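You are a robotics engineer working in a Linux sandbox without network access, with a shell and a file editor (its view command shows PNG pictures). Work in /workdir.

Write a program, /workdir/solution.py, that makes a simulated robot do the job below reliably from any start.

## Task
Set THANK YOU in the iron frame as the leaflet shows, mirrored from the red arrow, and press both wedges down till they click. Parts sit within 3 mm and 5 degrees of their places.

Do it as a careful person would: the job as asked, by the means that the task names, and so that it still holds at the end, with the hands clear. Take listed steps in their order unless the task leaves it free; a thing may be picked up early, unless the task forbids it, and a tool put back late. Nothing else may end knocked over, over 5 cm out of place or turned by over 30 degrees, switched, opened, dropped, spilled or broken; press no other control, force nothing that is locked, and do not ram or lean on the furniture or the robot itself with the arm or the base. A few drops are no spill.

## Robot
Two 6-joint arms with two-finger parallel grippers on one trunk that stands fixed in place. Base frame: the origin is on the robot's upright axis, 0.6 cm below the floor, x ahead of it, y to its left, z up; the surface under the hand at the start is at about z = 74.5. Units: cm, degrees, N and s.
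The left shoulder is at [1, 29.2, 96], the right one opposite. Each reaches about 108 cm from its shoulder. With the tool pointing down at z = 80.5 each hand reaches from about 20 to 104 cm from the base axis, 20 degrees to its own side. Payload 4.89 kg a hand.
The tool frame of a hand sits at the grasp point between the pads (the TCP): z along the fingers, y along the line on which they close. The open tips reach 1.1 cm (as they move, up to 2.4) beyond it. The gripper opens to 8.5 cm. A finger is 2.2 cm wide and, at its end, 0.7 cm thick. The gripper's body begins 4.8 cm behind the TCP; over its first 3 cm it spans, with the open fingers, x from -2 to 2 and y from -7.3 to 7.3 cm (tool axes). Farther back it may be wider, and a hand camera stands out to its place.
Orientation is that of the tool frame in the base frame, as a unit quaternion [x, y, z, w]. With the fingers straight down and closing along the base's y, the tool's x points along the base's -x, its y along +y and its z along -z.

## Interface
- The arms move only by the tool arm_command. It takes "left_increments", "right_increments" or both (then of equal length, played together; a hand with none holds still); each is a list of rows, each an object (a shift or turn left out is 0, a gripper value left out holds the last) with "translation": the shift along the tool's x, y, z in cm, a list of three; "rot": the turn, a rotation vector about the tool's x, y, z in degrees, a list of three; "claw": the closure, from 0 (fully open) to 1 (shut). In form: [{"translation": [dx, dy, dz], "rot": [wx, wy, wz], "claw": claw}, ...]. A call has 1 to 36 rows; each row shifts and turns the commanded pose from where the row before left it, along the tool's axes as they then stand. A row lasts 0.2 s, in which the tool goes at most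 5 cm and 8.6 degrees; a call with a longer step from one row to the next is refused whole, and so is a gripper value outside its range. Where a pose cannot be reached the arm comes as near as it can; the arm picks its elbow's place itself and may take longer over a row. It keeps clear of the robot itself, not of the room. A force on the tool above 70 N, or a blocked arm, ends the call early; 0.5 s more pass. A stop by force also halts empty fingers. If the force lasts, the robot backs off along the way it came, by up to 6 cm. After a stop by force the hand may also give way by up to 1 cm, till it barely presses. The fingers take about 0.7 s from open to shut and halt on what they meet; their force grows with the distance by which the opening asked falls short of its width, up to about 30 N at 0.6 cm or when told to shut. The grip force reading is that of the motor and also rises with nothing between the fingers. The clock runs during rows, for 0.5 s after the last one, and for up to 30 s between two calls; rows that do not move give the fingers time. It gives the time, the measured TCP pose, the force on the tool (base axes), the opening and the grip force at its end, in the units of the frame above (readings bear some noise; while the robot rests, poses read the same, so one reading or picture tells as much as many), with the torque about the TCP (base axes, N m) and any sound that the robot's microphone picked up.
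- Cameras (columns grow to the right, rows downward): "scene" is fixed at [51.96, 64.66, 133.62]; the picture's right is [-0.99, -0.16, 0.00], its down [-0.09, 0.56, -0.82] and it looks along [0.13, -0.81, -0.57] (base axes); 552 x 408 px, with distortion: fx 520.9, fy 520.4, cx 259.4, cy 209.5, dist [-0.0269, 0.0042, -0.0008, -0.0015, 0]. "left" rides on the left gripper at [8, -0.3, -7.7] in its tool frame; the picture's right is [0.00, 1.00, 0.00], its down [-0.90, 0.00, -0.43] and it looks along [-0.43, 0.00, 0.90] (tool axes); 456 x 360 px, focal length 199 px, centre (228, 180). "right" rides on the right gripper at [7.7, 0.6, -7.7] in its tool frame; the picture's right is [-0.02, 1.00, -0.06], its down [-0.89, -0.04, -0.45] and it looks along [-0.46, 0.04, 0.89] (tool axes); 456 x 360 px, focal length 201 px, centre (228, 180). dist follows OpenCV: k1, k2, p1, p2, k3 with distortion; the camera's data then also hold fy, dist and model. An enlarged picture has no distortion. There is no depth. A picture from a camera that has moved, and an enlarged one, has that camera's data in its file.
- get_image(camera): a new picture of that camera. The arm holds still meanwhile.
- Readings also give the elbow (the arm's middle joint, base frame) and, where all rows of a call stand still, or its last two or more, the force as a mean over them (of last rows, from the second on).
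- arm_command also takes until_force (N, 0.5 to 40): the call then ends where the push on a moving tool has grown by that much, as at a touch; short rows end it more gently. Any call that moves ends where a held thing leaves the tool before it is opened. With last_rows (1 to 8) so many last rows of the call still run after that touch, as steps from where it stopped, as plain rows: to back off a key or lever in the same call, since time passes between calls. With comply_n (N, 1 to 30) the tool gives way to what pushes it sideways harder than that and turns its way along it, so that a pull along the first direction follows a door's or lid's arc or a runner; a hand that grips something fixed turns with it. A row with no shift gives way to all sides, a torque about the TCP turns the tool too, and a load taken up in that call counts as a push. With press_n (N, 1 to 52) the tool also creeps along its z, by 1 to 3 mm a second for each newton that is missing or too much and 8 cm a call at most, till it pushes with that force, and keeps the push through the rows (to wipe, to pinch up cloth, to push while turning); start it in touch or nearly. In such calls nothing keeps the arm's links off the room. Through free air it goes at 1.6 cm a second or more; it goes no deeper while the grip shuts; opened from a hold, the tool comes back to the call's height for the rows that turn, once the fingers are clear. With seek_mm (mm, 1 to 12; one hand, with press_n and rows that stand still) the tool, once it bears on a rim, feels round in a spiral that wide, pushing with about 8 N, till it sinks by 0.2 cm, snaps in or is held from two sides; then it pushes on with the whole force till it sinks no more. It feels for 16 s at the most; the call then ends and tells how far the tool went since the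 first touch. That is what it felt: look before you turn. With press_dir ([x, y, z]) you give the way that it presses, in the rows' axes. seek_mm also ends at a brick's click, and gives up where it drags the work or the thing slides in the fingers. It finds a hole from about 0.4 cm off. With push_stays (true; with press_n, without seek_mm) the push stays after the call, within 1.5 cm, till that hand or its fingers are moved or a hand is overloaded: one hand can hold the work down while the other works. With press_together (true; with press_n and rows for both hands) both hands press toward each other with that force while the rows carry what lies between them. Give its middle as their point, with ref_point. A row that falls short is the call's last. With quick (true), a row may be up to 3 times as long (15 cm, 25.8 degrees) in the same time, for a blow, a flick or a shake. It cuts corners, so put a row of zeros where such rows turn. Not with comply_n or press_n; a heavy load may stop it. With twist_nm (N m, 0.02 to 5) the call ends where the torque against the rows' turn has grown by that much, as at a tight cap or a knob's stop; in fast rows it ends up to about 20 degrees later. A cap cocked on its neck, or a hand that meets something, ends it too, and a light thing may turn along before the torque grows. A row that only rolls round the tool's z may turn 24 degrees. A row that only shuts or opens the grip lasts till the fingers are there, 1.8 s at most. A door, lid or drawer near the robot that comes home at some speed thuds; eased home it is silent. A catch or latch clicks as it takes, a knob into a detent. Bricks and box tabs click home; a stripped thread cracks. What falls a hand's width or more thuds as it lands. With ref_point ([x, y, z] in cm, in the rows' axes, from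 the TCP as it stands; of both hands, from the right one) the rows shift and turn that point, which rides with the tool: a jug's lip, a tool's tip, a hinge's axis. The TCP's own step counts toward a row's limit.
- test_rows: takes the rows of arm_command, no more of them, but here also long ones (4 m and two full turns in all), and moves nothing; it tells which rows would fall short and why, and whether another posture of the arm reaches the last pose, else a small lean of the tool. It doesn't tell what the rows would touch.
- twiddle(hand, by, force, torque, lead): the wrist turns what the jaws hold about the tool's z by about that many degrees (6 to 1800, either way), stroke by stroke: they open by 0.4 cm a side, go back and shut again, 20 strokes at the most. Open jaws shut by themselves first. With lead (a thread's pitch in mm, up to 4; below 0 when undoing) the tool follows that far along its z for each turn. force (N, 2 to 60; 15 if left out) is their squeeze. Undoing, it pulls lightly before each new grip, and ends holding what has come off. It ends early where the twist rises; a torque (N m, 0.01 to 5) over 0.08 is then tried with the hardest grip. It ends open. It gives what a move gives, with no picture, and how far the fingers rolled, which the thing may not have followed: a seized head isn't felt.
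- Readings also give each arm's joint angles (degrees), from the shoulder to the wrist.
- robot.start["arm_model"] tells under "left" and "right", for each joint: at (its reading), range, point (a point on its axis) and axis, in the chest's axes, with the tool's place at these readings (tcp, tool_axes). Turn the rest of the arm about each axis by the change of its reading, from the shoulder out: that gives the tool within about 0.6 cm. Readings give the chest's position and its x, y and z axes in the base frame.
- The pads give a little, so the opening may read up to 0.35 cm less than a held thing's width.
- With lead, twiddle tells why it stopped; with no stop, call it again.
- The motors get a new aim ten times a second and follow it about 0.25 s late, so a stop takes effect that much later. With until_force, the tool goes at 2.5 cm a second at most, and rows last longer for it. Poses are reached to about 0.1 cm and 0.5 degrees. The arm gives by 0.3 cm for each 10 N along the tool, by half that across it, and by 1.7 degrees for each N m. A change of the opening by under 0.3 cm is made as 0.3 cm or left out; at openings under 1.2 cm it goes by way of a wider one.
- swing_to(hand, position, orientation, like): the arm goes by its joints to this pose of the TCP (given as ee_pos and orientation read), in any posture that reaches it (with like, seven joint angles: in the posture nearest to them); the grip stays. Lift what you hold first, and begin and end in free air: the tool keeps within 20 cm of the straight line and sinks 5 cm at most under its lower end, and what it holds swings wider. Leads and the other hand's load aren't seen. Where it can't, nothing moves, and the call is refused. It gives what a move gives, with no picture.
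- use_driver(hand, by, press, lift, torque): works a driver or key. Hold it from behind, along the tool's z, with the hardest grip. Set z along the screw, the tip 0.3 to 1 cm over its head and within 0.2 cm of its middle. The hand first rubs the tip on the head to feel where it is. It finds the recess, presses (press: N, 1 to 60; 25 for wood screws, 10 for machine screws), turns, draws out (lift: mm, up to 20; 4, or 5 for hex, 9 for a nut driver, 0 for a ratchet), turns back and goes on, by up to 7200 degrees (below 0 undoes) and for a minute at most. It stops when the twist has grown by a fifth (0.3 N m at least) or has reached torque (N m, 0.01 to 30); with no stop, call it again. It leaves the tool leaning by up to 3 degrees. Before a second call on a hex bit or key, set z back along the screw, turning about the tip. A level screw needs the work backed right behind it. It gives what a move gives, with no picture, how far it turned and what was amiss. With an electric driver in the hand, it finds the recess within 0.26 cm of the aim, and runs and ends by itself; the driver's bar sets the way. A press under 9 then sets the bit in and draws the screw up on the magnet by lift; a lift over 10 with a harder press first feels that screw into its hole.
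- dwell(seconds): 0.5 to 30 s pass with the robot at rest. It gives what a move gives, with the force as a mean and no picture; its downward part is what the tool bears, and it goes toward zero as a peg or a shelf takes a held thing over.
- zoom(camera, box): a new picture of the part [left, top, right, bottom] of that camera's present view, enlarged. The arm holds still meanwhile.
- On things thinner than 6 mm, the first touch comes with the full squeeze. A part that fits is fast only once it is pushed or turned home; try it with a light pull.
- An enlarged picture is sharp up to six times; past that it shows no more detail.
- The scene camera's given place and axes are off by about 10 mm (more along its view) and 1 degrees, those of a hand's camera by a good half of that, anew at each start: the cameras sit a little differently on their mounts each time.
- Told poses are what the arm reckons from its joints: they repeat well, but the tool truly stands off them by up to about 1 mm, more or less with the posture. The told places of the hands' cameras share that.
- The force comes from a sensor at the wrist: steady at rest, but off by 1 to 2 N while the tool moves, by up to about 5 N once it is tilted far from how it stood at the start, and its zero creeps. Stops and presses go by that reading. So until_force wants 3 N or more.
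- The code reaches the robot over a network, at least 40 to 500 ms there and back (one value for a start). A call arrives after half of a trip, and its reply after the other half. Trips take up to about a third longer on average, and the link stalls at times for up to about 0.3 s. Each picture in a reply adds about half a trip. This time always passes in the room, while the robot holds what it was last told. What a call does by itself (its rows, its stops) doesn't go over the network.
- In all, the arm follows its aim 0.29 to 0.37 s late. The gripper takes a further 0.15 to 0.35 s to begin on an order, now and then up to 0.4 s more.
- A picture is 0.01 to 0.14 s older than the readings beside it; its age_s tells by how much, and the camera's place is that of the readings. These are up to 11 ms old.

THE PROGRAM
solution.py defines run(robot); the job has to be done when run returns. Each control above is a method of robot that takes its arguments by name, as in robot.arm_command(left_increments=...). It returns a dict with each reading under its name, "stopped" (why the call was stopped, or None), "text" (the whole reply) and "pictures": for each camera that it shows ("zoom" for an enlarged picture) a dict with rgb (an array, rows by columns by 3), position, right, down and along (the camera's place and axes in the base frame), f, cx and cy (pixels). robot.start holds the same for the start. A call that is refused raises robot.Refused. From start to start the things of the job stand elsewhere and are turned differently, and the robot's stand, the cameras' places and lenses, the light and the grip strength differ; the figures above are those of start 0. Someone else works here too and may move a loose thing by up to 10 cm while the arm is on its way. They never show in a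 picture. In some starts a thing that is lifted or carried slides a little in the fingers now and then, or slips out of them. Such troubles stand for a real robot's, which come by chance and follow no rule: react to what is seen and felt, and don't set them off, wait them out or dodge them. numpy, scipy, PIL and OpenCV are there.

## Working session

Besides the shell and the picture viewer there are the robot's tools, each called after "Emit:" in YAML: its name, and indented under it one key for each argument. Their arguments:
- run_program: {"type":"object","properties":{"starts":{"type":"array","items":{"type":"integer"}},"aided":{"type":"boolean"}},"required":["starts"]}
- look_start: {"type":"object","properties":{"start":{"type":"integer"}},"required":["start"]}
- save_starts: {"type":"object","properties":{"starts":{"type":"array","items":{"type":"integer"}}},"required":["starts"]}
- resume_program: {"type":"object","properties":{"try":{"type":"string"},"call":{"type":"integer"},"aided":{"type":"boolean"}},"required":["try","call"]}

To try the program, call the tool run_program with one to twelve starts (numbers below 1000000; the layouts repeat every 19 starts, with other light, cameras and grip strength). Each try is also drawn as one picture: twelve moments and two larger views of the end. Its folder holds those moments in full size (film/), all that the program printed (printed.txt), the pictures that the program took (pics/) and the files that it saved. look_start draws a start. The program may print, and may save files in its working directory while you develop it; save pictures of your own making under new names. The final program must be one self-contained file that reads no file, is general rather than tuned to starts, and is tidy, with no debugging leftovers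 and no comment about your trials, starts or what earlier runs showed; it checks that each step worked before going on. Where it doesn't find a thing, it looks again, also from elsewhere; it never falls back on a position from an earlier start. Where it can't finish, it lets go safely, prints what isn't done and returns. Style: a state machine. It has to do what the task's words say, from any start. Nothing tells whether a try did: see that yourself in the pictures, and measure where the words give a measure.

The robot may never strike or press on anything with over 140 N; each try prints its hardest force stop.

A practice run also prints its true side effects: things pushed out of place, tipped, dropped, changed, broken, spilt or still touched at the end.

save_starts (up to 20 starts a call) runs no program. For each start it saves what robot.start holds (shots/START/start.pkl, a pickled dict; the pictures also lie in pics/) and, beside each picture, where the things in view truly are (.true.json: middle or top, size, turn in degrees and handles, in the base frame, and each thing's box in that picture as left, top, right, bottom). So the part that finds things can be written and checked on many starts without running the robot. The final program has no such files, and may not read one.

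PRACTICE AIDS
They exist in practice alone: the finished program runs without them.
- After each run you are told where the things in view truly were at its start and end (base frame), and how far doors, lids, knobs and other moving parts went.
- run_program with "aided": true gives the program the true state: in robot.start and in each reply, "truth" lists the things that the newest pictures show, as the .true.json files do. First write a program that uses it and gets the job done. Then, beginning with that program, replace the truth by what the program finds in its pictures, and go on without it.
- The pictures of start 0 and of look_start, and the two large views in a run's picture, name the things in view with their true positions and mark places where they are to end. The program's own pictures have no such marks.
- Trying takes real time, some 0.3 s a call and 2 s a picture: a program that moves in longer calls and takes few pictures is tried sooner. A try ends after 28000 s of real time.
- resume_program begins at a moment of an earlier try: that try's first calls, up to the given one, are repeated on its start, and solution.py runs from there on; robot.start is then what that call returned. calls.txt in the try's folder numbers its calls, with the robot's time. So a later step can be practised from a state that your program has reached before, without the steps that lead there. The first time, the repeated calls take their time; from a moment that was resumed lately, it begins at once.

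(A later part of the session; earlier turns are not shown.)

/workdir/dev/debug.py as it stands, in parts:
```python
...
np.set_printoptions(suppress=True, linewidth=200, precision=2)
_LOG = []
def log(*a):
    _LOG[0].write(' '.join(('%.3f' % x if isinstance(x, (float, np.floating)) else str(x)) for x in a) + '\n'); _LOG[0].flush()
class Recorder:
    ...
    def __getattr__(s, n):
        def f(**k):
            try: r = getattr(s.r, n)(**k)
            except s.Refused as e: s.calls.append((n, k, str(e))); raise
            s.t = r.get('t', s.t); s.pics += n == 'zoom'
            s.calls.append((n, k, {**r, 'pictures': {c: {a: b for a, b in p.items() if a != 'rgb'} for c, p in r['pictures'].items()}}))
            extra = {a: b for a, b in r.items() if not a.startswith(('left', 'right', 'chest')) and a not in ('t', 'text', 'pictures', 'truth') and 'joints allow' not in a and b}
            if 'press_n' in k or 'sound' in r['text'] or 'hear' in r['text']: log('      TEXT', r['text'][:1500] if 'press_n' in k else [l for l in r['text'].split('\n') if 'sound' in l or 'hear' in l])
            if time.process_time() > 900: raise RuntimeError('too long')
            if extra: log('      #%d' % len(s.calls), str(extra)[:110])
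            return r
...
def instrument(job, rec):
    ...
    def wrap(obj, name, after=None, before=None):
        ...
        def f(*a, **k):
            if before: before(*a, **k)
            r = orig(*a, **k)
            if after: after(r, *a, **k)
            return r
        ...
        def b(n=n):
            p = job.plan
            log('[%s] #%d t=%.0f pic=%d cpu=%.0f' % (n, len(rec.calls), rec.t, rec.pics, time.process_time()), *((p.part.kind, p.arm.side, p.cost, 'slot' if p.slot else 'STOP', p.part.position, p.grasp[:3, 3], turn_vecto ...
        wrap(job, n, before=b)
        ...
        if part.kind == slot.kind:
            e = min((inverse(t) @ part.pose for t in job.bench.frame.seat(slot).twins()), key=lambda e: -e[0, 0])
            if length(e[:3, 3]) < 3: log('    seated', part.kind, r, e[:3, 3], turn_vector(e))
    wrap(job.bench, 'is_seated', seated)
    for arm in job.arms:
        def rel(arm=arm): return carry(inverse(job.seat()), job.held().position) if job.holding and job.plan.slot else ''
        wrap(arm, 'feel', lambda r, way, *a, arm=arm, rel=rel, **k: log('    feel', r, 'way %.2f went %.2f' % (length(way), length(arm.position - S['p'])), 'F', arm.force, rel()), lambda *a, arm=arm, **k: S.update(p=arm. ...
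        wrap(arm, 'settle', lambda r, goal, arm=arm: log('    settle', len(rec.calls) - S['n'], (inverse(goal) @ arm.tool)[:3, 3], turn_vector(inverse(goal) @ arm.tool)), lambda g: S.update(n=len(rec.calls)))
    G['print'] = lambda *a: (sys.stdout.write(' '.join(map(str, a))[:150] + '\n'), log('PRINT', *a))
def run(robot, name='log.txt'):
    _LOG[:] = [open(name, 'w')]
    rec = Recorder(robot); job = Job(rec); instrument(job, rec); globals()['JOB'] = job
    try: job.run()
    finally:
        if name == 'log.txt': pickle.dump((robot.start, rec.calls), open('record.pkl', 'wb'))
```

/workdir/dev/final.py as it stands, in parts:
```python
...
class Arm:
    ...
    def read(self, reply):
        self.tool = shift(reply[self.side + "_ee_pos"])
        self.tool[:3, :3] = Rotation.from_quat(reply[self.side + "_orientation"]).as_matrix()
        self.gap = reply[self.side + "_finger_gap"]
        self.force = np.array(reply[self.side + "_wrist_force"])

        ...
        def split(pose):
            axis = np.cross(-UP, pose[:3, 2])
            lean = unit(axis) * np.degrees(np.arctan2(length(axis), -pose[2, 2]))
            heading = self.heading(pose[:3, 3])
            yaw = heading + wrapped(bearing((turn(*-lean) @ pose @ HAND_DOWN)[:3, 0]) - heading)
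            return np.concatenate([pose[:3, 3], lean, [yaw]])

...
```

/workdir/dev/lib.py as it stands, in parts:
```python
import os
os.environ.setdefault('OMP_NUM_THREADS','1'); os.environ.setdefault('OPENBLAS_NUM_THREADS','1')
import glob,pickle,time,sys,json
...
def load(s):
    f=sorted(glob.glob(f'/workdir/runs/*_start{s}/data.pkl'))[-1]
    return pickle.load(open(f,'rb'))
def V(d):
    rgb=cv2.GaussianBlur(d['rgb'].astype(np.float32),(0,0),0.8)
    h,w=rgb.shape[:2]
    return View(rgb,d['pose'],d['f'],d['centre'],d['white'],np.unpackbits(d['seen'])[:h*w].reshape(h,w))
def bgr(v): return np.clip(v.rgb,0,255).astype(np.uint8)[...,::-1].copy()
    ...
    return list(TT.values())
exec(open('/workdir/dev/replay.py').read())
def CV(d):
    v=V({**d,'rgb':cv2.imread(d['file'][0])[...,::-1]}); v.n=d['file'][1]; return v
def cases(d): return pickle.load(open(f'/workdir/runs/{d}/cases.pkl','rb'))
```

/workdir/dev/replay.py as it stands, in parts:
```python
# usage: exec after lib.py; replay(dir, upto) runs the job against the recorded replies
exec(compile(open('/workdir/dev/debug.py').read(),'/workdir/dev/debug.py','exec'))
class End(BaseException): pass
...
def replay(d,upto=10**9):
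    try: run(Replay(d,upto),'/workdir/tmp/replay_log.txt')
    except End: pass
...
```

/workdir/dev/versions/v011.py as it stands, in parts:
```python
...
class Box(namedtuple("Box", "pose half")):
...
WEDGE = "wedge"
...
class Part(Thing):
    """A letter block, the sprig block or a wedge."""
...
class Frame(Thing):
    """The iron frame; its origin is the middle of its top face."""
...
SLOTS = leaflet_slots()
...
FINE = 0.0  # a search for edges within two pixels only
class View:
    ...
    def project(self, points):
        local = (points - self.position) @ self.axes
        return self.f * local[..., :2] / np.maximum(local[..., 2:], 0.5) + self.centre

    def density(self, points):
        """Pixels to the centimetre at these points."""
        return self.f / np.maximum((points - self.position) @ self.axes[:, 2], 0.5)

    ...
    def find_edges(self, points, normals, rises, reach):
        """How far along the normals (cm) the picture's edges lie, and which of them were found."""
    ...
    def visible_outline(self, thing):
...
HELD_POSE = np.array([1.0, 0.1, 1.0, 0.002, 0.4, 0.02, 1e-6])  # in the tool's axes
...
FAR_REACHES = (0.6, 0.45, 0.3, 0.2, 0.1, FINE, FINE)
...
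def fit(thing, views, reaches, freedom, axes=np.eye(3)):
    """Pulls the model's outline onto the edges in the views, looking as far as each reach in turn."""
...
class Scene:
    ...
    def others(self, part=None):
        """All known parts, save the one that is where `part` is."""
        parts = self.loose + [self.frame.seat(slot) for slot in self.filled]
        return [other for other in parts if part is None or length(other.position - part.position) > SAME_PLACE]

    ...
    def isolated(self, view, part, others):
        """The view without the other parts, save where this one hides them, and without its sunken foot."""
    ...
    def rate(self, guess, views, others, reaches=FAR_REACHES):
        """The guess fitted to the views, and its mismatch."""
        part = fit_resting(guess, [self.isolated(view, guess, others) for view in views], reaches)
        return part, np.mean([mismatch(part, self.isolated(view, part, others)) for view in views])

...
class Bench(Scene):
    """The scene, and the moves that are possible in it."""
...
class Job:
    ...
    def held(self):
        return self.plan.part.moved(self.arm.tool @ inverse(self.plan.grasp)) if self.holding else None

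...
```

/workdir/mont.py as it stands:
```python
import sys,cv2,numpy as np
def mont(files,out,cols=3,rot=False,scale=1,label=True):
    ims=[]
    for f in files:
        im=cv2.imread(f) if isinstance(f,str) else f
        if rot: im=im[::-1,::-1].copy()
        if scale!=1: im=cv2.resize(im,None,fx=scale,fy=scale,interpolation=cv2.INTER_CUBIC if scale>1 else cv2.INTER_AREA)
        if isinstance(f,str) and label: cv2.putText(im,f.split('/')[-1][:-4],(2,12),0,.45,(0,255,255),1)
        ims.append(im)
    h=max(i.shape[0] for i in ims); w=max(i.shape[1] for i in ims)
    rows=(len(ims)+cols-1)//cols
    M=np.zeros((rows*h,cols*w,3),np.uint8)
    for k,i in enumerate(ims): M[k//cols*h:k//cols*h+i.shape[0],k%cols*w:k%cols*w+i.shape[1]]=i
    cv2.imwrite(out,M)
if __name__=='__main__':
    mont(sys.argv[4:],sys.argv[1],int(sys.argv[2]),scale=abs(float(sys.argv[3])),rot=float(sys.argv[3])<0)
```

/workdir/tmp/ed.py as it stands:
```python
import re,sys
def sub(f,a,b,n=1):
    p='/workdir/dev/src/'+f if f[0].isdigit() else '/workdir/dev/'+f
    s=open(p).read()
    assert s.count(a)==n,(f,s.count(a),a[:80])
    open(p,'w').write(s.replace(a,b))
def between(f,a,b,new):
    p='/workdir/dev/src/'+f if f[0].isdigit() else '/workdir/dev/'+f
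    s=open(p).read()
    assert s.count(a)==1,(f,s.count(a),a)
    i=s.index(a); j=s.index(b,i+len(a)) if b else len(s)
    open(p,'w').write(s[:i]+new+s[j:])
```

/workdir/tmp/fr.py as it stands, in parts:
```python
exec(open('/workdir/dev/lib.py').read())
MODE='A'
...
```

```bash
cd /workdir; for s in 7 4; do echo == $s; awk '/^\[inspect/{f=1} f' runs/011_start$s/log.txt | cut -c1-260 | head -95; done
```

```text
== 7
[inspect] #300 t=627 pic=99 cpu=47
    frame q 0.958 moved [ 0.02 -0.03  0.02] -0.127 pic 101
    mismatch rate T 0.137 q 0.768 pic 101 in frame [ 7.44  2.93 -0.02]
    mismatch rate T 0.068 q 0.768 pic 101 in frame [ 7.44  2.93 -0.02]
    seated T True [ 0.03  0.01 -0.02] [-0.    0.   -0.11]
    mismatch rate H 0.136 q 0.730 pic 101 in frame [ 4.69  2.91 -0.05]
    mismatch rate H 0.098 q 0.730 pic 101 in frame [ 4.69  2.91 -0.05]
    seated H True [ 0.08 -0.01 -0.05] [-0.  0.  0.]
    mismatch rate A 0.110 q 0.778 pic 101 in frame [ 1.5   2.89 -0.04]
    mismatch rate A 0.088 q 0.778 pic 101 in frame [ 1.5   2.89 -0.04]
    seated A True [ 0.1  -0.03 -0.04] [-0.    0.    0.03]
    mismatch rate N 0.094 q 0.779 pic 101 in frame [-1.92  2.95 -0.05]
    mismatch rate N 0.132 q 0.779 pic 101 in frame [-1.92  2.95 -0.05]
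    seated N True [ 0.11  0.03 -0.05] [-0.   0.  -0.2]
    mismatch rate K 0.093 q 0.808 pic 101 in frame [-5.11  2.91 -0.05]
    mismatch rate K 0.095 q 0.808 pic 101 in frame [-5.11  2.91 -0.05]
    seated K True [ 0.14 -0.02 -0.05] [-0.    0.    0.15]
    mismatch rate Y 0.109 q 0.850 pic 101 in frame [ 7.34 -2.91 -0.02]
    mismatch rate Y 0.060 q 0.850 pic 101 in frame [ 7.34 -2.91 -0.02]
    seated Y True [ 0.03  0.01 -0.02] [-0.   0.  -0.1]
    mismatch rate O 0.106 q 0.782 pic 101 in frame [ 4.15 -2.94 -0.04]
    mismatch rate O 0.086 q 0.782 pic 101 in frame [ 4.15 -2.94 -0.04]
    seated O True [ 0.07 -0.02 -0.04] [-0.    0.    0.15]
    mismatch rate U 0.083 q 0.627 pic 101 in frame [ 0.78 -2.95 -0.05]
    mismatch rate U 0.078 q 0.627 pic 101 in frame [ 0.78 -2.95 -0.05]
    seated U True [ 0.07 -0.03 -0.05] [-0.    0.   -0.17]
    mismatch rate sprig 0.064 q 0.799 pic 101 in frame [-3.76 -2.95 -0.05]
    mismatch rate sprig 0.098 q 0.799 pic 101 in frame [-3.76 -2.95 -0.05]
    seated sprig True [-0.01 -0.03 -0.05] [-0.    0.    0.14]
[pick] #305 t=637 pic=101 cpu=48 wedge right 3.914 slot [ 74.41 -26.72  75.65] [-0.45  0.    2.16] [0. 0. 0.]
    mismatch rate wedge 0.085 q 0.561 pic 102 in frame [30.55  4.96 -0.67]
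    feel False way 2.52 went 2.52 F [ 0.2 -0.9  0.4] 
[bring] #312 t=655 pic=102 cpu=48
    mismatch measure_grasp wedge 0.032 q 0.617 pic 103 in frame [11.1   2.91  4.23]
    grasp change [ 0.1  -0.03 -0.05] [ 0.01  2.2  -0.05] gap 3.57/3.57
    frame q 0.755 moved [-0.07  0.05 -0.05] 0.043 pic 104
[insert] #315 t=658 pic=104 cpu=48
    feel False way 1.60 went 1.65 F [ 0.9 -1.1 -1.5] [0.1  0.02 1.9 ]
    mismatch measure_grasp wedge 0.181 q 0.560 pic 105 in frame [-7.44  2.91  1.84]
    mismatch measure_grasp wedge 0.168 q 0.000 pic 105 in frame [-7.58  2.93  2.01]
    mismatch measure_grasp wedge 0.180 q 0.562 pic 105 in frame [-7.66  2.94  2.16]
    mismatch measure_grasp wedge 0.177 q 0.737 pic 105 in frame [-7.51  2.9   1.88]
    mismatch measure_grasp wedge 0.256 q 0.000 pic 105 in frame [-7.55  2.93  1.31]
    mismatch measure_grasp wedge 0.140 q 0.337 pic 105 in frame [-7.84  2.96  0.82]
    mismatch measure_grasp wedge 0.227 q 0.000 pic 105 in frame [-7.    2.92  1.84]
    mismatch measure_grasp wedge 0.222 q 0.000 pic 105 in frame [-7.02  2.93  1.89]
    mismatch measure_grasp wedge 0.226 q 0.000 pic 105 in frame [-6.84  2.92  1.87]
    mismatch measure_grasp wedge 0.181 q 0.632 pic 105 in frame [-7.43  2.91  1.84]
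    mismatch measure_grasp wedge 0.185 q 0.000 pic 105 in frame [-6.87  2.93  1.53]
    mismatch measure_grasp wedge 0.181 q 0.000 pic 105 in frame [-6.98  2.94  1.64]
    mismatch measure_grasp wedge 0.181 q 0.480 pic 105 in frame [-7.46  2.9   1.85]
    mismatch measure_grasp wedge 0.187 q 0.522 pic 105 in frame [-8.12  2.92  2.34]
    mismatch measure_grasp wedge 0.205 q 0.614 pic 105 in frame [-7.88  2.92  2.27]
    mismatch measure_grasp wedge 0.154 q 0.360 pic 105 in frame [-8.02  2.96  0.94]
    mismatch measure_grasp wedge 0.238 q 0.275 pic 105 in frame [-8.33  2.93  1.13]
    mismatch measure_grasp wedge 0.152 q 0.302 pic 105 in frame [-7.88  2.96  0.88]
    grasp change [0.3  0.03 1.08] [-0.   21.13  0.02] gap 3.57/3.57
    frame q 0.868 moved [-0.08  0.01  0.05] 0.039 pic 105
PRINT Setback in insert: the frame or the part in the hand has shifted
[recover] #318 t=663 pic=105 cpu=49
    frame q 0.912 moved [ 0.13  0.   -0.01] -0.007 pic 107
[set_down] #328 t=681 pic=109 cpu=49
    mismatch measure_grasp wedge 0.540 q 0.000 pic 110 in frame [  3.67 -10.91   4.35]
    mismatch measure_grasp wedge 0.515 q 0.000 pic 110 in frame [  3.67 -10.91   4.35]
    mismatch measure_grasp wedge 0.552 q 0.000 pic 110 in frame [  3.67 -10.91   4.35]
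    mismatch measure_grasp wedge 0.678 q 0.000 pic 110 in frame [  3.5  -10.75   3.8 ]
    mismatch measure_grasp wedge 0.643 q 0.000 pic 110 in frame [  3.5  -10.75   3.8 ]
    mismatch measure_grasp wedge 0.719 q 0.000 pic 110 in frame [  3.5  -10.75   3.8 ]
    mismatch measure_grasp wedge 0.172 q 0.000 pic 110 in frame [  3.3  -10.54   5.22]
    mismatch measure_grasp wedge 0.169 q 0.000 pic 110 in frame [  3.34 -10.58   5.13]
    mismatch measure_grasp wedge 0.166 q 0.000 pic 110 in frame [  3.57 -10.8    5.27]
    mismatch measure_grasp wedge 0.525 q 0.000 pic 110 in frame [  3.11 -10.36   4.03]
    mismatch measure_grasp wedge 0.502 q 0.000 pic 110 in frame [  3.11 -10.36   4.03]
    mismatch measure_grasp wedge 0.535 q 0.000 pic 110 in frame [  3.11 -10.36   4.03]
    mismatch measure_grasp wedge 0.695 q 0.000 pic 110 in frame [  4.06 -11.31   4.12]
    mismatch measure_grasp wedge 0.657 q 0.000 pic 110 in frame [  4.06 -11.31   4.12]
    mismatch measure_grasp wedge 0.746 q 0.000 pic 110 in frame [  4.06 -11.31   4.12]
    mismatch measure_grasp wedge 0.860 q 0.000 pic 110 in frame [  3.89 -11.15   3.57]
    mismatch measure_grasp wedge 0.829 q 0.000 pic 110 in frame [  3.89 -11.15   3.57]
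    mismatch measure_grasp wedge 0.911 q 0.000 pic 110 in frame [  3.89 -11.15   3.57]
    grasp change [-0.5  -0.01 -0.79] [ 0.02 27.05 -0.1 ] gap 3.57/3.57
    feel False way 2.20 went 2.21 F [ 2.3 -0.3 -1.7] 
      #333 {'stopped': "stopped in row 11 (right hand): the force on the tool changed by as much as was asked; the comman
    feel True way 1.10 went 0.84 F [ 2.6 -0.3 -0.9] 
[inspect] #335 t=696 pic=110 cpu=49
    frame q 0.863 moved [-0.04  0.02 -0.04] 0.001 pic 112
    mismatch rate T 0.119 q 0.807 pic 112 in frame [ 7.47  2.92 -0.02]
    mismatch rate T 0.076 q 0.807 pic 112 in frame [ 7.47  2.92 -0.02]
    seated T True [ 0.06 -0.   -0.02] [-0.    0.   -0.44]
    mismatch rate H 0.129 q 0.646 pic 112 in frame [ 4.68  2.9  -0.05]
    mismatch rate H 0.119 q 0.646 pic 112 in frame [ 4.68  2.9  -0.05]
    seated H True [ 0.06 -0.02 -0.05] [-0.    0.   -0.16]
    mismatch rate A 0.105 q 0.797 pic 112 in frame [ 1.51  2.89 -0.07]
    mismatch rate A 0.101 q 0.797 pic 112 in frame [ 1.51  2.89 -0.07]
    seated A True [ 0.11 -0.03 -0.07] [-0.  0.  0.]
== 4
[inspect] #327 t=622 pic=99 cpu=40
    frame q 0.919 moved [ 0.02 -0.01  0.03] 0.038 pic 101
    mismatch rate T 0.112 q 0.797 pic 101 in frame [ 6.72  2.59 -0.02]
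    mismatch rate T 0.076 q 0.797 pic 101 in frame [ 6.72  2.59 -0.02]
    seated T True [ 0.04 -0.05 -0.02] [-0.   -0.   -0.24]
    mismatch rate H 0.097 q 0.785 pic 101 in frame [ 4.21  2.55 -0.06]
    mismatch rate H 0.108 q 0.785 pic 101 in frame [ 4.21  2.55 -0.06]
    seated H True [ 0.05 -0.09 -0.06] [-0.  -0.  -0.2]
    mismatch rate A 0.101 q 0.837 pic 101 in frame [ 1.32  2.59 -0.07]
    mismatch rate A 0.078 q 0.837 pic 101 in frame [ 1.32  2.59 -0.07]
    seated A True [ 0.06 -0.05 -0.07] [-0.   -0.    0.09]
    mismatch rate N 0.085 q 0.829 pic 101 in frame [-1.88  2.58 -0.07]
    mismatch rate N 0.094 q 0.829 pic 101 in frame [-1.88  2.58 -0.07]
    seated N True [-0.04 -0.05 -0.07] [-0.  -0.  -0.2]
    mismatch rate K 0.089 q 0.799 pic 101 in frame [-4.8   2.56 -0.04]
    mismatch rate K 0.127 q 0.799 pic 101 in frame [-4.8   2.56 -0.04]
    seated K True [-0.06 -0.08 -0.04] [-0.   -0.    0.54]
    mismatch rate Y 0.106 q 0.805 pic 101 in frame [ 6.61 -2.72 -0.04]
    mismatch rate Y 0.066 q 0.805 pic 101 in frame [ 6.61 -2.72 -0.04]
    seated Y True [ 0.03 -0.08 -0.04] [-0.   -0.   -0.48]
    mismatch rate O 0.117 q 0.821 pic 101 in frame [ 3.72 -2.69 -0.05]
    mismatch rate O 0.081 q 0.821 pic 101 in frame [ 3.72 -2.69 -0.05]
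    seated O True [ 0.04 -0.05 -0.05] [-0.   -0.    0.54]
    mismatch rate U 0.064 q 0.830 pic 101 in frame [ 0.65 -2.63 -0.07]
    mismatch rate U 0.056 q 0.830 pic 101 in frame [ 0.65 -2.63 -0.07]
    seated U True [ 0.01  0.01 -0.07] [-0.   -0.   -0.26]
    mismatch rate sprig 0.075 q 0.814 pic 101 in frame [-3.42 -2.66 -0.04]
    mismatch rate sprig 0.084 q 0.814 pic 101 in frame [-3.42 -2.66 -0.04]
    seated sprig True [-0.04 -0.02 -0.04] [-0.   -0.    0.53]
[pick] #331 t=628 pic=101 cpu=44 wedge left 3.954 slot [52.46 -2.96 75.58] [-0.45  0.    2.19] [0. 0. 0.]
    mismatch rate wedge 0.108 q 0.520 pic 102 in frame [  8.57 -13.31  -0.53]
    feel False way 2.59 went 2.45 F [-0.4 -0.4  2.1] 
[bring] #337 t=643 pic=102 cpu=44
    mismatch measure_grasp wedge 0.028 q 0.791 pic 103 in frame [10.16  2.67  4.29]
    grasp change [-0.07  0.01  0.06] [-0.02  2.71  0.56] gap 3.25/3.22
    frame q 0.864 moved [ 0.02 -0.01  0.  ] -0.067 pic 104
[insert] #340 t=646 pic=104 cpu=44
    feel False way 1.60 went 1.56 F [ 0.3 -0.9  0.5] [0.13 0.02 1.94]
    mismatch measure_grasp wedge 0.175 q 0.000 pic 105 in frame [-6.99  2.62  2.33]
    mismatch measure_grasp wedge 0.192 q 0.000 pic 105 in frame [-6.73  2.62  2.22]
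    mismatch measure_grasp wedge 0.181 q 0.000 pic 105 in frame [-6.79  2.62  2.29]
    mismatch measure_grasp wedge 0.183 q 0.622 pic 105 in frame [-6.84  2.64  1.94]
    mismatch measure_grasp wedge 0.191 q 0.000 pic 105 in frame [-6.46  2.62  1.93]
    mismatch measure_grasp wedge 0.260 q 0.000 pic 105 in frame [-6.82  2.61  1.42]
    mismatch measure_grasp wedge 0.193 q 0.438 pic 105 in frame [-6.84  2.63  2.29]
    mismatch measure_grasp wedge 0.203 q 0.000 pic 105 in frame [-6.27  2.62  1.9 ]
    mismatch measure_grasp wedge 0.201 q 0.232 pic 105 in frame [-6.33  2.62  2.  ]
    mismatch measure_grasp wedge 0.210 q 0.000 pic 105 in frame [-6.18  2.61  1.72]
    mismatch measure_grasp wedge 0.209 q 0.000 pic 105 in frame [-6.    2.62  1.66]
    mismatch measure_grasp wedge 0.210 q 0.000 pic 105 in frame [-6.14  2.62  1.83]
    mismatch measure_grasp wedge 0.210 q 0.544 pic 105 in frame [-7.62  2.62  2.92]
    mismatch measure_grasp wedge 0.155 q 0.000 pic 105 in frame [-7.32  2.62  2.45]
    mismatch measure_grasp wedge 0.179 q 0.582 pic 105 in frame [-7.06  2.61  2.3 ]
    mismatch measure_grasp wedge 0.152 q 0.426 pic 105 in frame [-7.45  2.59  1.07]
    mismatch measure_grasp wedge 0.262 q 0.000 pic 105 in frame [-7.55  2.6   1.12]
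    mismatch measure_grasp wedge 0.244 q 0.000 pic 105 in frame [-7.37  2.6   1.19]
    grasp change [ 0.65 -0.01  0.83] [-0.   -0.23  0.02] gap 3.25/3.22
    frame q 0.880 moved [-0.02  0.   -0.02] 0.043 pic 105
    settle 1 [-0.01 -0.01 -0.02] [-0.33  0.14  0.11]
      #345 {'stopped': "stopped in row 9 (left hand): the force on the tool changed by as much as was asked; the commande
    feel True way 1.88 went 0.61 F [-0.1 -1.3  2.2] [0.06 0.07 1.27]
    feel False way 0.59 went 0.56 F [ 0.  -0.8  1.1] [0.12 0.1  1.82]
    mismatch measure_grasp wedge 0.212 q 0.000 pic 106 in frame [-6.33  2.75  1.68]
    mismatch measure_grasp wedge 0.235 q 0.000 pic 106 in frame [-6.53  2.74  1.69]
    mismatch measure_grasp wedge 0.298 q 0.000 pic 106 in frame [-6.82  2.73  1.83]
    mismatch measure_grasp wedge 0.260 q 0.444 pic 106 in frame [-6.97  2.74  0.47]
    mismatch measure_grasp wedge 0.250 q 0.500 pic 106 in frame [-6.99  2.74  0.34]
    mismatch measure_grasp wedge 0.204 q 0.274 pic 106 in frame [-6.91  2.76  0.58]
    mismatch measure_grasp wedge 0.215 q 0.000 pic 106 in frame [-6.1   2.74  1.47]
    mismatch measure_grasp wedge 0.227 q 0.000 pic 106 in frame [-6.25  2.74  1.48]
    mismatch measure_grasp wedge 0.217 q 0.000 pic 106 in frame [-6.18  2.74  1.56]
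    mismatch measure_grasp wedge 0.226 q 0.347 pic 106 in frame [-5.96  2.73  1.22]
    mismatch measure_grasp wedge 0.238 q 0.000 pic 106 in frame [-5.97  2.74  1.05]
    mismatch measure_grasp wedge 0.236 q 0.000 pic 106 in frame [-5.92  2.74  1.09]
    mismatch measure_grasp wedge 0.318 q 0.000 pic 106 in frame [-7.66  2.72  1.62]
    mismatch measure_grasp wedge 0.332 q 0.000 pic 106 in frame [-7.67  2.73  1.54]
    mismatch measure_grasp wedge 0.310 q 0.000 pic 106 in frame [-7.59  2.72  1.74]
    mismatch measure_grasp wedge 0.221 q 0.266 pic 106 in frame [-7.16  2.78  0.79]
    mismatch measure_grasp wedge 0.331 q 0.386 pic 106 in frame [-7.57  2.73  1.29]
    mismatch measure_grasp wedge 0.225 q 0.276 pic 106 in frame [-7.13  2.77  0.93]
    grasp change [0.14 0.03 1.24] [-0.   23.24  0.01] gap 3.25/3.22
    frame q 0.915 moved [-0.    0.03  0.02] -0.019 pic 106
PRINT Setback in insert: the frame or the part in the hand has shifted
[recover] #347 t=656 pic=106 cpu=45
    frame q 0.958 moved [-0.02 -0.03 -0.01] 0.079 pic 108
[set_down] #357 t=672 pic=110 cpu=45
    mismatch measure_grasp wedge 1.022 q 0.000 pic 111 in frame [ 12.27 -10.59   4.3 ]
    mismatch measure_grasp wedge 1.006 q 0.000 pic 111 in frame [ 12.27 -10.59   4.3 ]
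    mismatch measure_grasp wedge 1.084 q 0.000 pic 111 in frame [ 12.27 -10.59   4.3 ]
    mismatch measure_grasp wedge 1.167 q 0.000 pic 111 in frame [ 12.46 -10.4    3.76]
    mismatch measure_grasp wedge 1.162 q 0.000 pic 111 in frame [ 12.46 -10.4    3.76]
    mismatch measure_grasp wedge 1.237 q 0.000 pic 111 in frame [ 12.46 -10.4    3.76]
    mismatch measure_grasp wedge 0.844 q 0.000 pic 111 in frame [ 12.65 -10.2    4.56]
    mismatch measure_grasp wedge 0.816 q 0.000 pic 111 in frame [ 12.65 -10.2    4.56]
    mismatch measure_grasp wedge 0.895 q 0.000 pic 111 in frame [ 12.65 -10.2    4.56]
```

```bash
cd /workdir && grep -n "press\]" runs/011_start4/log.txt | head -1; L=$(grep -n "press\]" runs/011_start4/log.txt | head -1 | cut -d: -f1); sed -n "$((L-60)),\$p" runs/011_start4/log.txt | grep -v "mismatch measure_grasp\|^right\|^chest\|elbow\|joint\|grip_f\|finger_gap\|orientation" | cut -c1-300 | head -90; python3 - <<'E'
exec(open('dev/lib.py').read())
def F(r): return sorted(glob.glob(f'runs/{r}/pics/*_zoom.png'),key=lambda f:int(f.split('/')[-1].split('_')[0]))
a,b=F('011_start7'),F('011_start4'); print(len(a),len(b))
mont([a[i-1] for i in (102,103,105)]+[b[i-1] for i in (102,103,105)]+b[-30:][::5],'tmp/a.png',3)
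E
```

```text
556:[press] #472 t=870 pic=142 cpu=61
    mismatch rate sprig 0.088 q 0.850 pic 136 in frame [-3.43 -2.67 -0.03]
    seated sprig True [-0.05 -0.04 -0.03] [-0.   -0.    0.28]
[pick] #443 t=824 pic=136 cpu=60 wedge left 4.027 slot [55.   -6.73 75.6 ] [ 0.45 -0.    2.19] [  -0.   -0. -180.]
    mismatch rate wedge 0.079 q 0.561 pic 137 in frame [ 12.03 -10.72  -0.51]
    feel False way 2.52 went 2.48 F [-0.6 -1.6  2.1] 
[bring] #449 t=839 pic=137 cpu=60
    grasp change [-0.05  0.    0.06] [-0.    2.56  0.05] gap 3.18/3.22
    frame q 0.852 moved [ 0.02 -0.   -0.01] -0.015 pic 139
[insert] #452 t=842 pic=139 cpu=60
    feel False way 1.60 went 1.63 F [-0.4 -1.   1.1] [-0.09  0.03  1.77]
    grasp change [ 0.55 -0.    0.7 ] [ 0.    1.57 -0.09] gap 3.18/3.22
    frame q 0.894 moved [-0.01  0.01 -0.02] -0.037 pic 140
    settle 5 [-0.02 -0.02  0.  ] [-0.2   0.19  0.01]
      #461 {'stopped': "stopped in row 8 (left hand): the force on the tool changed by as much as was asked; the commande
    feel True way 1.85 went 0.47 F [-0.3 -1.6  2.5] [-0.03  0.01  1.39]
    feel False way 0.48 went 0.49 F [ 0.7 -1.6  0.8] [0.04 0.03 1.87]
    grasp change [-0.51  0.    0.21] [ 0.    1.79 -0.02] gap 3.18/3.22
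    frame q 0.897 moved [-0.02 -0.02 -0.01] -0.043 pic 141
    settle 5 [ 0.01  0.04 -0.03] [ 0.05  0.03 -0.07]
    feel False way 1.89 went 1.94 F [ 0.  -1.4  0.7] [ 0.   -0.03 -0.05]
[check_seat] #471 t=870 pic=141 cpu=61
    mismatch rate wedge 0.162 q 0.000 pic 142 in frame [-6.9   2.61  0.47]
    seated wedge True [ 0.02 -0.02  0.47] [-0.   -0.   -0.98]
[press] #472 t=870 pic=142 cpu=61
    frame q 0.926 moved [-0.01 -0.    0.02] 0.023 pic 143
      #476 {'stopped': "stopped in row 12 (left hand): the force on the tool changed by as much as was asked; the command
    feel True way 1.90 went 1.34 F [ 0.1 -1.3  2. ] 
      TEXT t: 878.5
left_ee_pos: [69.33, 12.0, 79.55]
left_wrist_force: [-2.9, 0.0, 26.2]
left_mean force: [-2.99, -0.6, 21.64]
left_ft_torque: [0.17, 0.1, 0.02]
      TEXT t: 880.9
left_ee_pos: [69.36, 11.97, 79.51]
left_wrist_force: [-6.3, 1.7, 41.5]
left_mean force: [-5.62, 1.49, 38.53]
left_ft_torque: [0.18, 0.26, 0.0]
      TEXT t: 883.2
left_ee_pos: [69.34, 11.98, 79.39]
left_wrist_force: [-11.5, 1.4, 52.7]
left_mean force: [-10.28, 2.44, 50.35]
left_ft_torque: [0.22, 0.34, 0.0]
heard: snap
      #479 {'heard': 'snap'}
PRINT Setback in press: the wedge did not click
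[recover] #481 t=887 pic=143 cpu=61
    frame q 0.970 moved [0.04 0.05 0.03] -0.072 pic 145
[press] #489 t=900 pic=147 cpu=61
    frame q 0.765 moved [ 0.02 -0.02 -0.03] -0.020 pic 148
      #493 {'stopped': "stopped in row 12 (left hand): the force on the tool changed by as much as was asked; the command
    feel True way 1.90 went 1.44 F [-0.6 -1.3  2.8] 
      TEXT t: 910.2
left_ee_pos: [69.33, 11.95, 79.43]
left_wrist_force: [-7.8, 1.1, 25.8]
left_mean force: [-6.62, 0.93, 22.17]
left_ft_torque: [0.25, 0.05, 0.0]
      TEXT t: 912.5
left_ee_pos: [69.35, 11.95, 79.43]
left_wrist_force: [-11.4, 2.5, 39.0]
left_mean force: [-11.18, 2.63, 38.06]
left_ft_torque: [0.24, 0.16, -0.01]
      TEXT t: 914.9
left_ee_pos: [69.37, 11.94, 79.42]
left_wrist_force: [-11.4, 3.8, 52.7]
left_mean force: [-12.28, 3.13, 50.37]
left_ft_torque: [0.15, 0.18, -0.03]
PRINT Setback in press: the wedge did not click
[recover] #498 t=918 pic=148 cpu=61
    frame q 0.980 moved [-0.    0.06  0.02] -0.080 pic 150
[press] #506 t=933 pic=152 cpu=62
    frame q 0.789 moved [-0.01  0.01 -0.01] -0.026 pic 153
      #510 {'stopped': "stopped in row 12 (left hand): the force on the tool changed by as much as was asked; the command
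    feel True way 1.90 went 1.47 F [ 0.  -1.3  3.5] 
      TEXT t: 943.5
left_ee_pos: [69.29, 11.99, 79.43]
left_wrist_force: [-6.6, 1.5, 26.8]
left_mean force: [-5.64, 1.1, 22.24]
left_ft_torque: [0.16, 0.2, 0.0]
      TEXT t: 945.9
left_ee_pos: [69.31, 11.98, 79.43]
left_wrist_force: [-11.0, 3.1, 41.5]
left_mean force: [-10.29, 2.84, 38.73]
left_ft_torque: [0.16, 0.27, -0.02]
      TEXT t: 948.2
left_ee_pos: [69.34, 11.97, 79.41]
left_wrist_force: [-13.5, 4.1, 51.8]
left_mean force: [-13.53, 4.11, 50.68]
left_ft_torque: [0.17, 0.36, -0.05]
PRINT Setback in press: the wedge did not click
[recover] #515 t=952 pic=153 cpu=62
127 157
```

View /workdir/tmp/a.png

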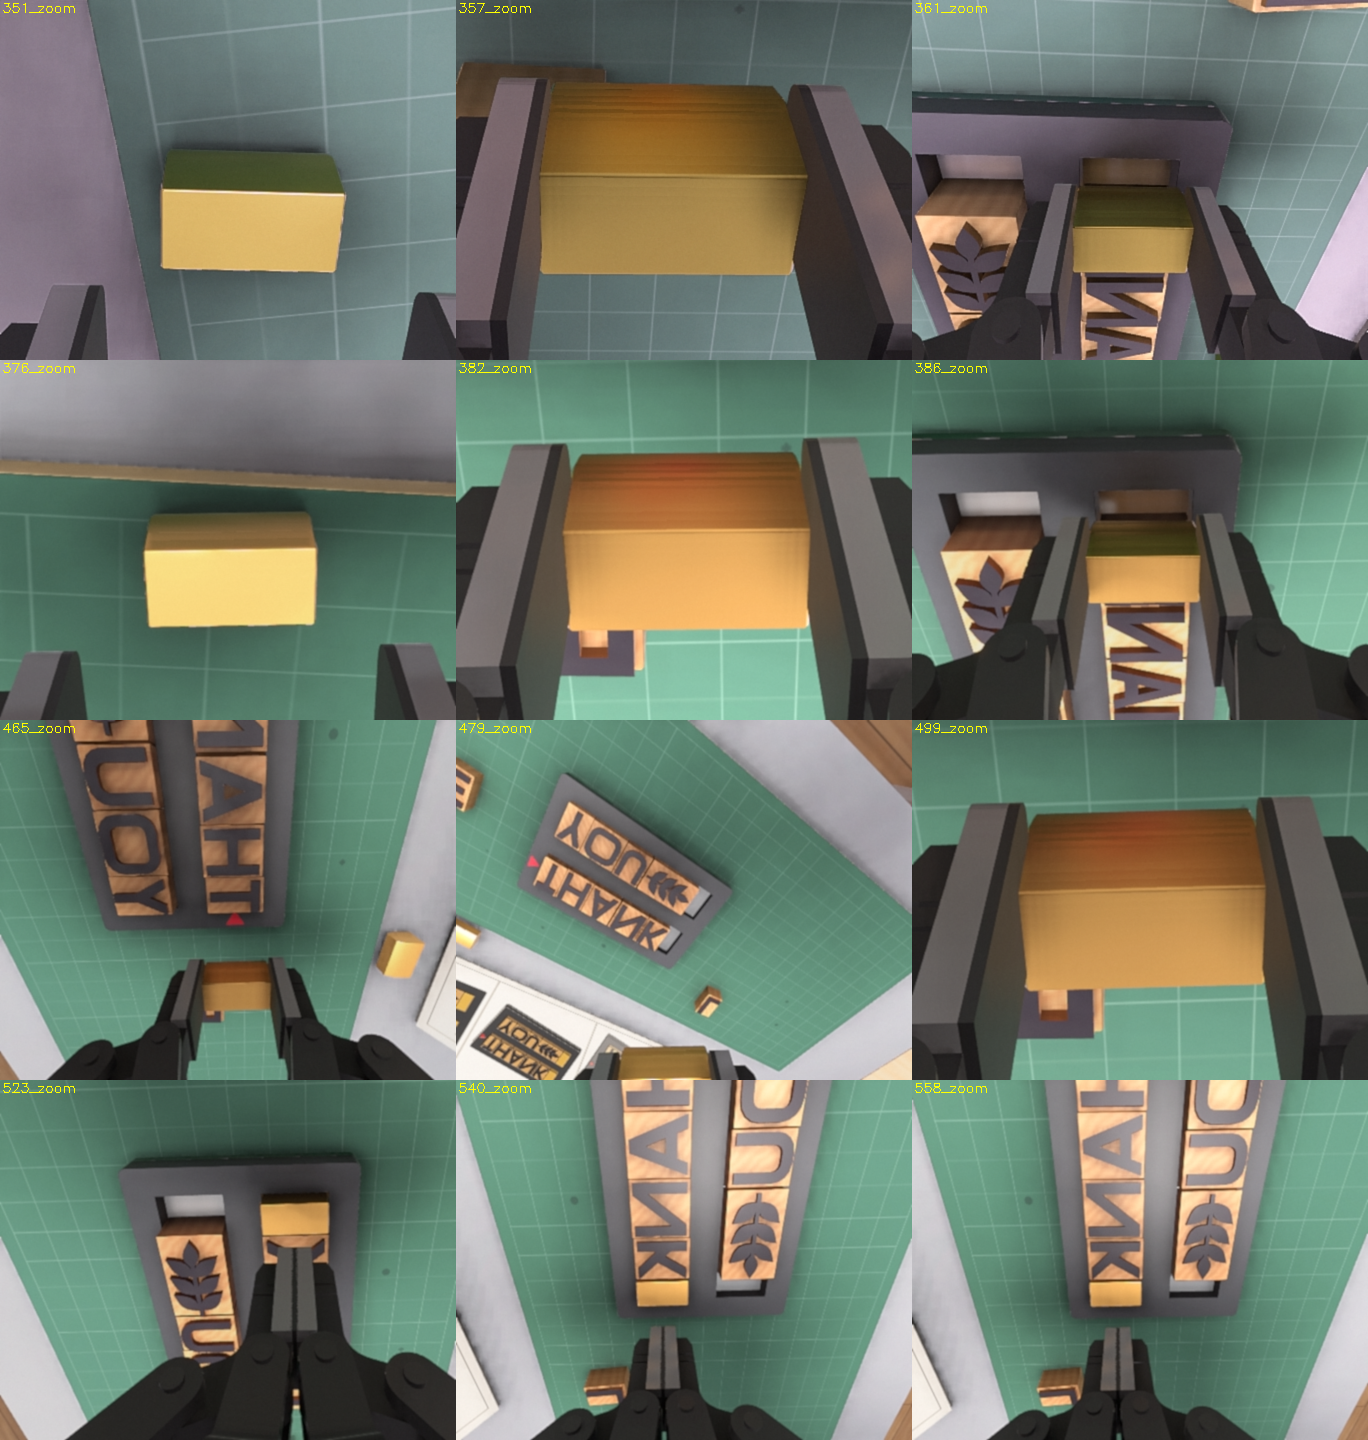

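```bash
cd /workdir && python3 - <<'E'
exec(open('/workdir/tmp/ed.py').read())
D='debug.py'
sub(D,"    G['print'] =","""    def plain(t): return t and (t.kind, t.pose, t.scale)
    def pk(v): return dict(n=S[id(v.rgb)], pose=v.pose, f=v.f, centre=v.centre, white=v.white, seen=np.packbits(v.seen))
    for arm in job.arms: wrap(arm, 'look', lambda v, box: S.update({id(v.rgb): rec.pics}))
    def case(c, views, **k):
        b = job.bench
        CASES.append(dict(c=c, by=S.get('state'), views=[pk(v) for v in views], frame=plain(b.frame), loose=[plain(p) for p in b.loose], filled=[SLOTS.index(s) for s in b.filled],
                          board=b.board and tuple(b.board), leaflet=b.leaflet and tuple(b.leaflet), tool=job.arm.tool, gap=job.arm.gap, held=plain(job.held()), **k))
    wrap(job, 'track_frame', before=lambda v, **k: case('track', v))
    wrap(job, 'measure_grasp', before=lambda v, *a, **k: case('grasp', [v]))
    wrap(job, 'take_stock', before=lambda v, area: case('stock', v, area=tuple(area)))
    wrap(job.bench, 'confirm', before=lambda p, v: case('confirm', v, part=plain(p)))
    wrap(job.bench, 'recognise', before=lambda v, p, g: case('recognise', v, point=p))
    wrap(G, 'fit_frame_afresh', before=lambda v, g: case('afresh', [v], guess=plain(g)))
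    G['print'] =""")
sub(D,"            p = job.plan\n","            p = job.plan; S['state'] = n\n")
sub(D,"_LOG = []\n","_LOG = []; CASES = []\n")
sub(D,"        if name == 'log.txt': pickle.dump((robot.start, rec.calls), open('record.pkl', 'wb'))","        if name == 'log.txt': pickle.dump((robot.start, rec.calls), open('record.pkl', 'wb')); pickle.dump(CASES, open('cases.pkl', 'wb'))")
sub(D,"""            if 'press_n' in k or 'sound' in r['text'] or 'hear' in r['text']: log('      TEXT', r['text'][:1500] if 'press_n' in k else [l for l in r['text'].split('\\n') if 'sound' in l or 'hear' in l])
""","""            if 'press_n' in k: h = 'left' if 'left_increments' in k else 'right'; log('      press', k['press_n'], r[h + '_ee_pos'], r[h + '_wrist_force'])
""")
sub(D,"if extra: log(","if extra and 'as much as was asked' not in str(extra): log(")
E
cat > dev/cases.py <<'E'
# python3 dev/cases.py RUN_DIR SOURCE.py : replays a run with the source it ran with, and saves the inputs of the vision steps
import os,sys
os.environ['OMP_NUM_THREADS']='1'
import glob,pickle
exec(compile(open(sys.argv[2]).read(),sys.argv[2],'exec'))
exec(open('/workdir/dev/replay.py').read())
replay(sys.argv[1],int(sys.argv[3]) if len(sys.argv)>3 else 10**9)
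pickle.dump(CASES,open(sys.argv[1]+'/cases.pkl','wb'))
E
python3 - <<'E'
s=open('/workdir/dev/lib.py').read()
s=s[:s.index('def CV(d)')]+'''def zooms(r): return sorted(glob.glob(f'/workdir/runs/{r}/pics/*_zoom.png'),key=lambda f:int(f.split('/')[-1].split('_')[0]))
class Case:
    def __init__(s,d,files,run):
        s.__dict__.update(d); s.files=files; s.raw=d['views']; del s.views; s.n=s.raw[-1]['n']; s.run=run
        S=s.S=Bench([]); S.frame=d['frame'] and Frame(*d['frame']); S.loose=[Part(*p) for p in d['loose']]; S.filled=[SLOTS[i] for i in d['filled']]
        S.board=d['board'] and Box(*d['board']); S.leaflet=d['leaflet'] and Box(*d['leaflet'])
        s.held=d['held'] and Part(*d['held']); s.part=d.get('part') and Part(*d['part'])
    @cached_property
    def views(s): return [V({**d,'rgb':cv2.imread(s.files[d['n']-1])[...,::-1]}) for d in s.raw]
def cases(pattern,c=None):
    for f in sorted(glob.glob(f'/workdir/runs/{pattern}/cases.pkl')):
        r=f.split('/')[-2]; files=zooms(r)
        for d in pickle.load(open(f,'rb')):
            if c in (None,d['c']): yield Case(d,files,r)
def dots(v,f,text=''):
    im=bgr(v); im[v.seen==0]=(im[v.seen==0]*.7+(50,0,0)).astype(np.uint8)
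    p,n,r=v.visible_outline(f)
    if len(p):
        miss,found=v.find_edges(p,n,r,FINE); ok=found&(np.abs(miss)<np.maximum(.03,1.2/v.density(p)))
        for q,o in zip(v.project(p),ok): cv2.circle(im,tuple(np.round(q).astype(int)),1,(0,255,0) if o else (0,0,255),-1)
    cv2.putText(im,text,(2,16),0,.55,(0,255,255),2); return im
'''
open('/workdir/dev/lib.py','w').write(s)
E
rm runs/010_*/cases.pkl
(python3 dev/cases.py runs/011_start7 dev/versions/v011.py >/dev/null & python3 dev/cases.py runs/011_start4 dev/versions/v011.py > /dev/null; wait)
python3 - <<'E'
exec(open('/workdir/dev/lib.py').read())
ims=[]
for c in cases('011_*'):
    if c.c=='confirm' and c.part.kind==WEDGE:
        p,w=c.S.rate(c.part,c.views,c.S.others(c.part)); print(c.run,c.by,c.n,w,p.quality,p.position-c.part.position)
        if c.n in (102,137,142): ims.append(dots(c.S.isolated(c.views[0],p,c.S.others(p)),p,'%d %.2f'%(c.n,w)))
    if c.c=='grasp' and c.held.kind==WEDGE and c.by=='bring':
        fr=HELD_POSE.copy(); fr[4]=1e-4
        p=fit(c.held,c.views,FAR_REACHES,fr,c.tool[:3,:3]); print(c.run,c.by,c.n,p.quality,(p.position-c.held.position)@c.tool[:3,:3])
        if c.n==103: ims.append(dots(c.views[0],p,str(c.n)))
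mont(ims,'tmp/a.png',3,scale=1.15)
E
```

```text
011_start4 pick 102 0.10807828600625907 0.5202702702702703 [-0.01  0.01  0.  ]
011_start4 bring 103 0.8089887640449438 [ 0.02  0.03 -0.03]
011_start4 pick 114 0.07374171865514166 0.6013513513513513 [-0.23 -0.33 -0.01]
011_start4 bring 115 0.9 [ 0.03  0.01 -0.03]
011_start4 pick 126 0.07237093937791425 0.5743243243243243 [ 0.04 -0.03 -0.01]
011_start4 bring 127 0.8875 [ 0.04 -0.01 -0.02]
011_start4 pick 137 0.07948867922530543 0.5608108108108109 [-0.16  0.18 -0.01]
011_start4 bring 138 0.8148148148148148 [ 0.04 -0.   -0.03]
011_start4 check_seat 142 0.16237381712480187 0.0 [-0.02 -0.02 -0.01]
011_start7 pick 102 0.08493577609847326 0.5608108108108109 [-0.03  0.01  0.01]
011_start7 bring 103 0.8875 [ 0.14 -0.02 -0.08]
011_start7 pick 113 0.5776115151833968 0.0 [-0.04  0.03 -0.  ]
011_start7 pick 120 0.07331149855176596 0.7094594594594594 [-0.07 -0.01  0.05]
011_start7 bring 121 0.9382716049382716 [ 0.18  0.01 -0.07]
```

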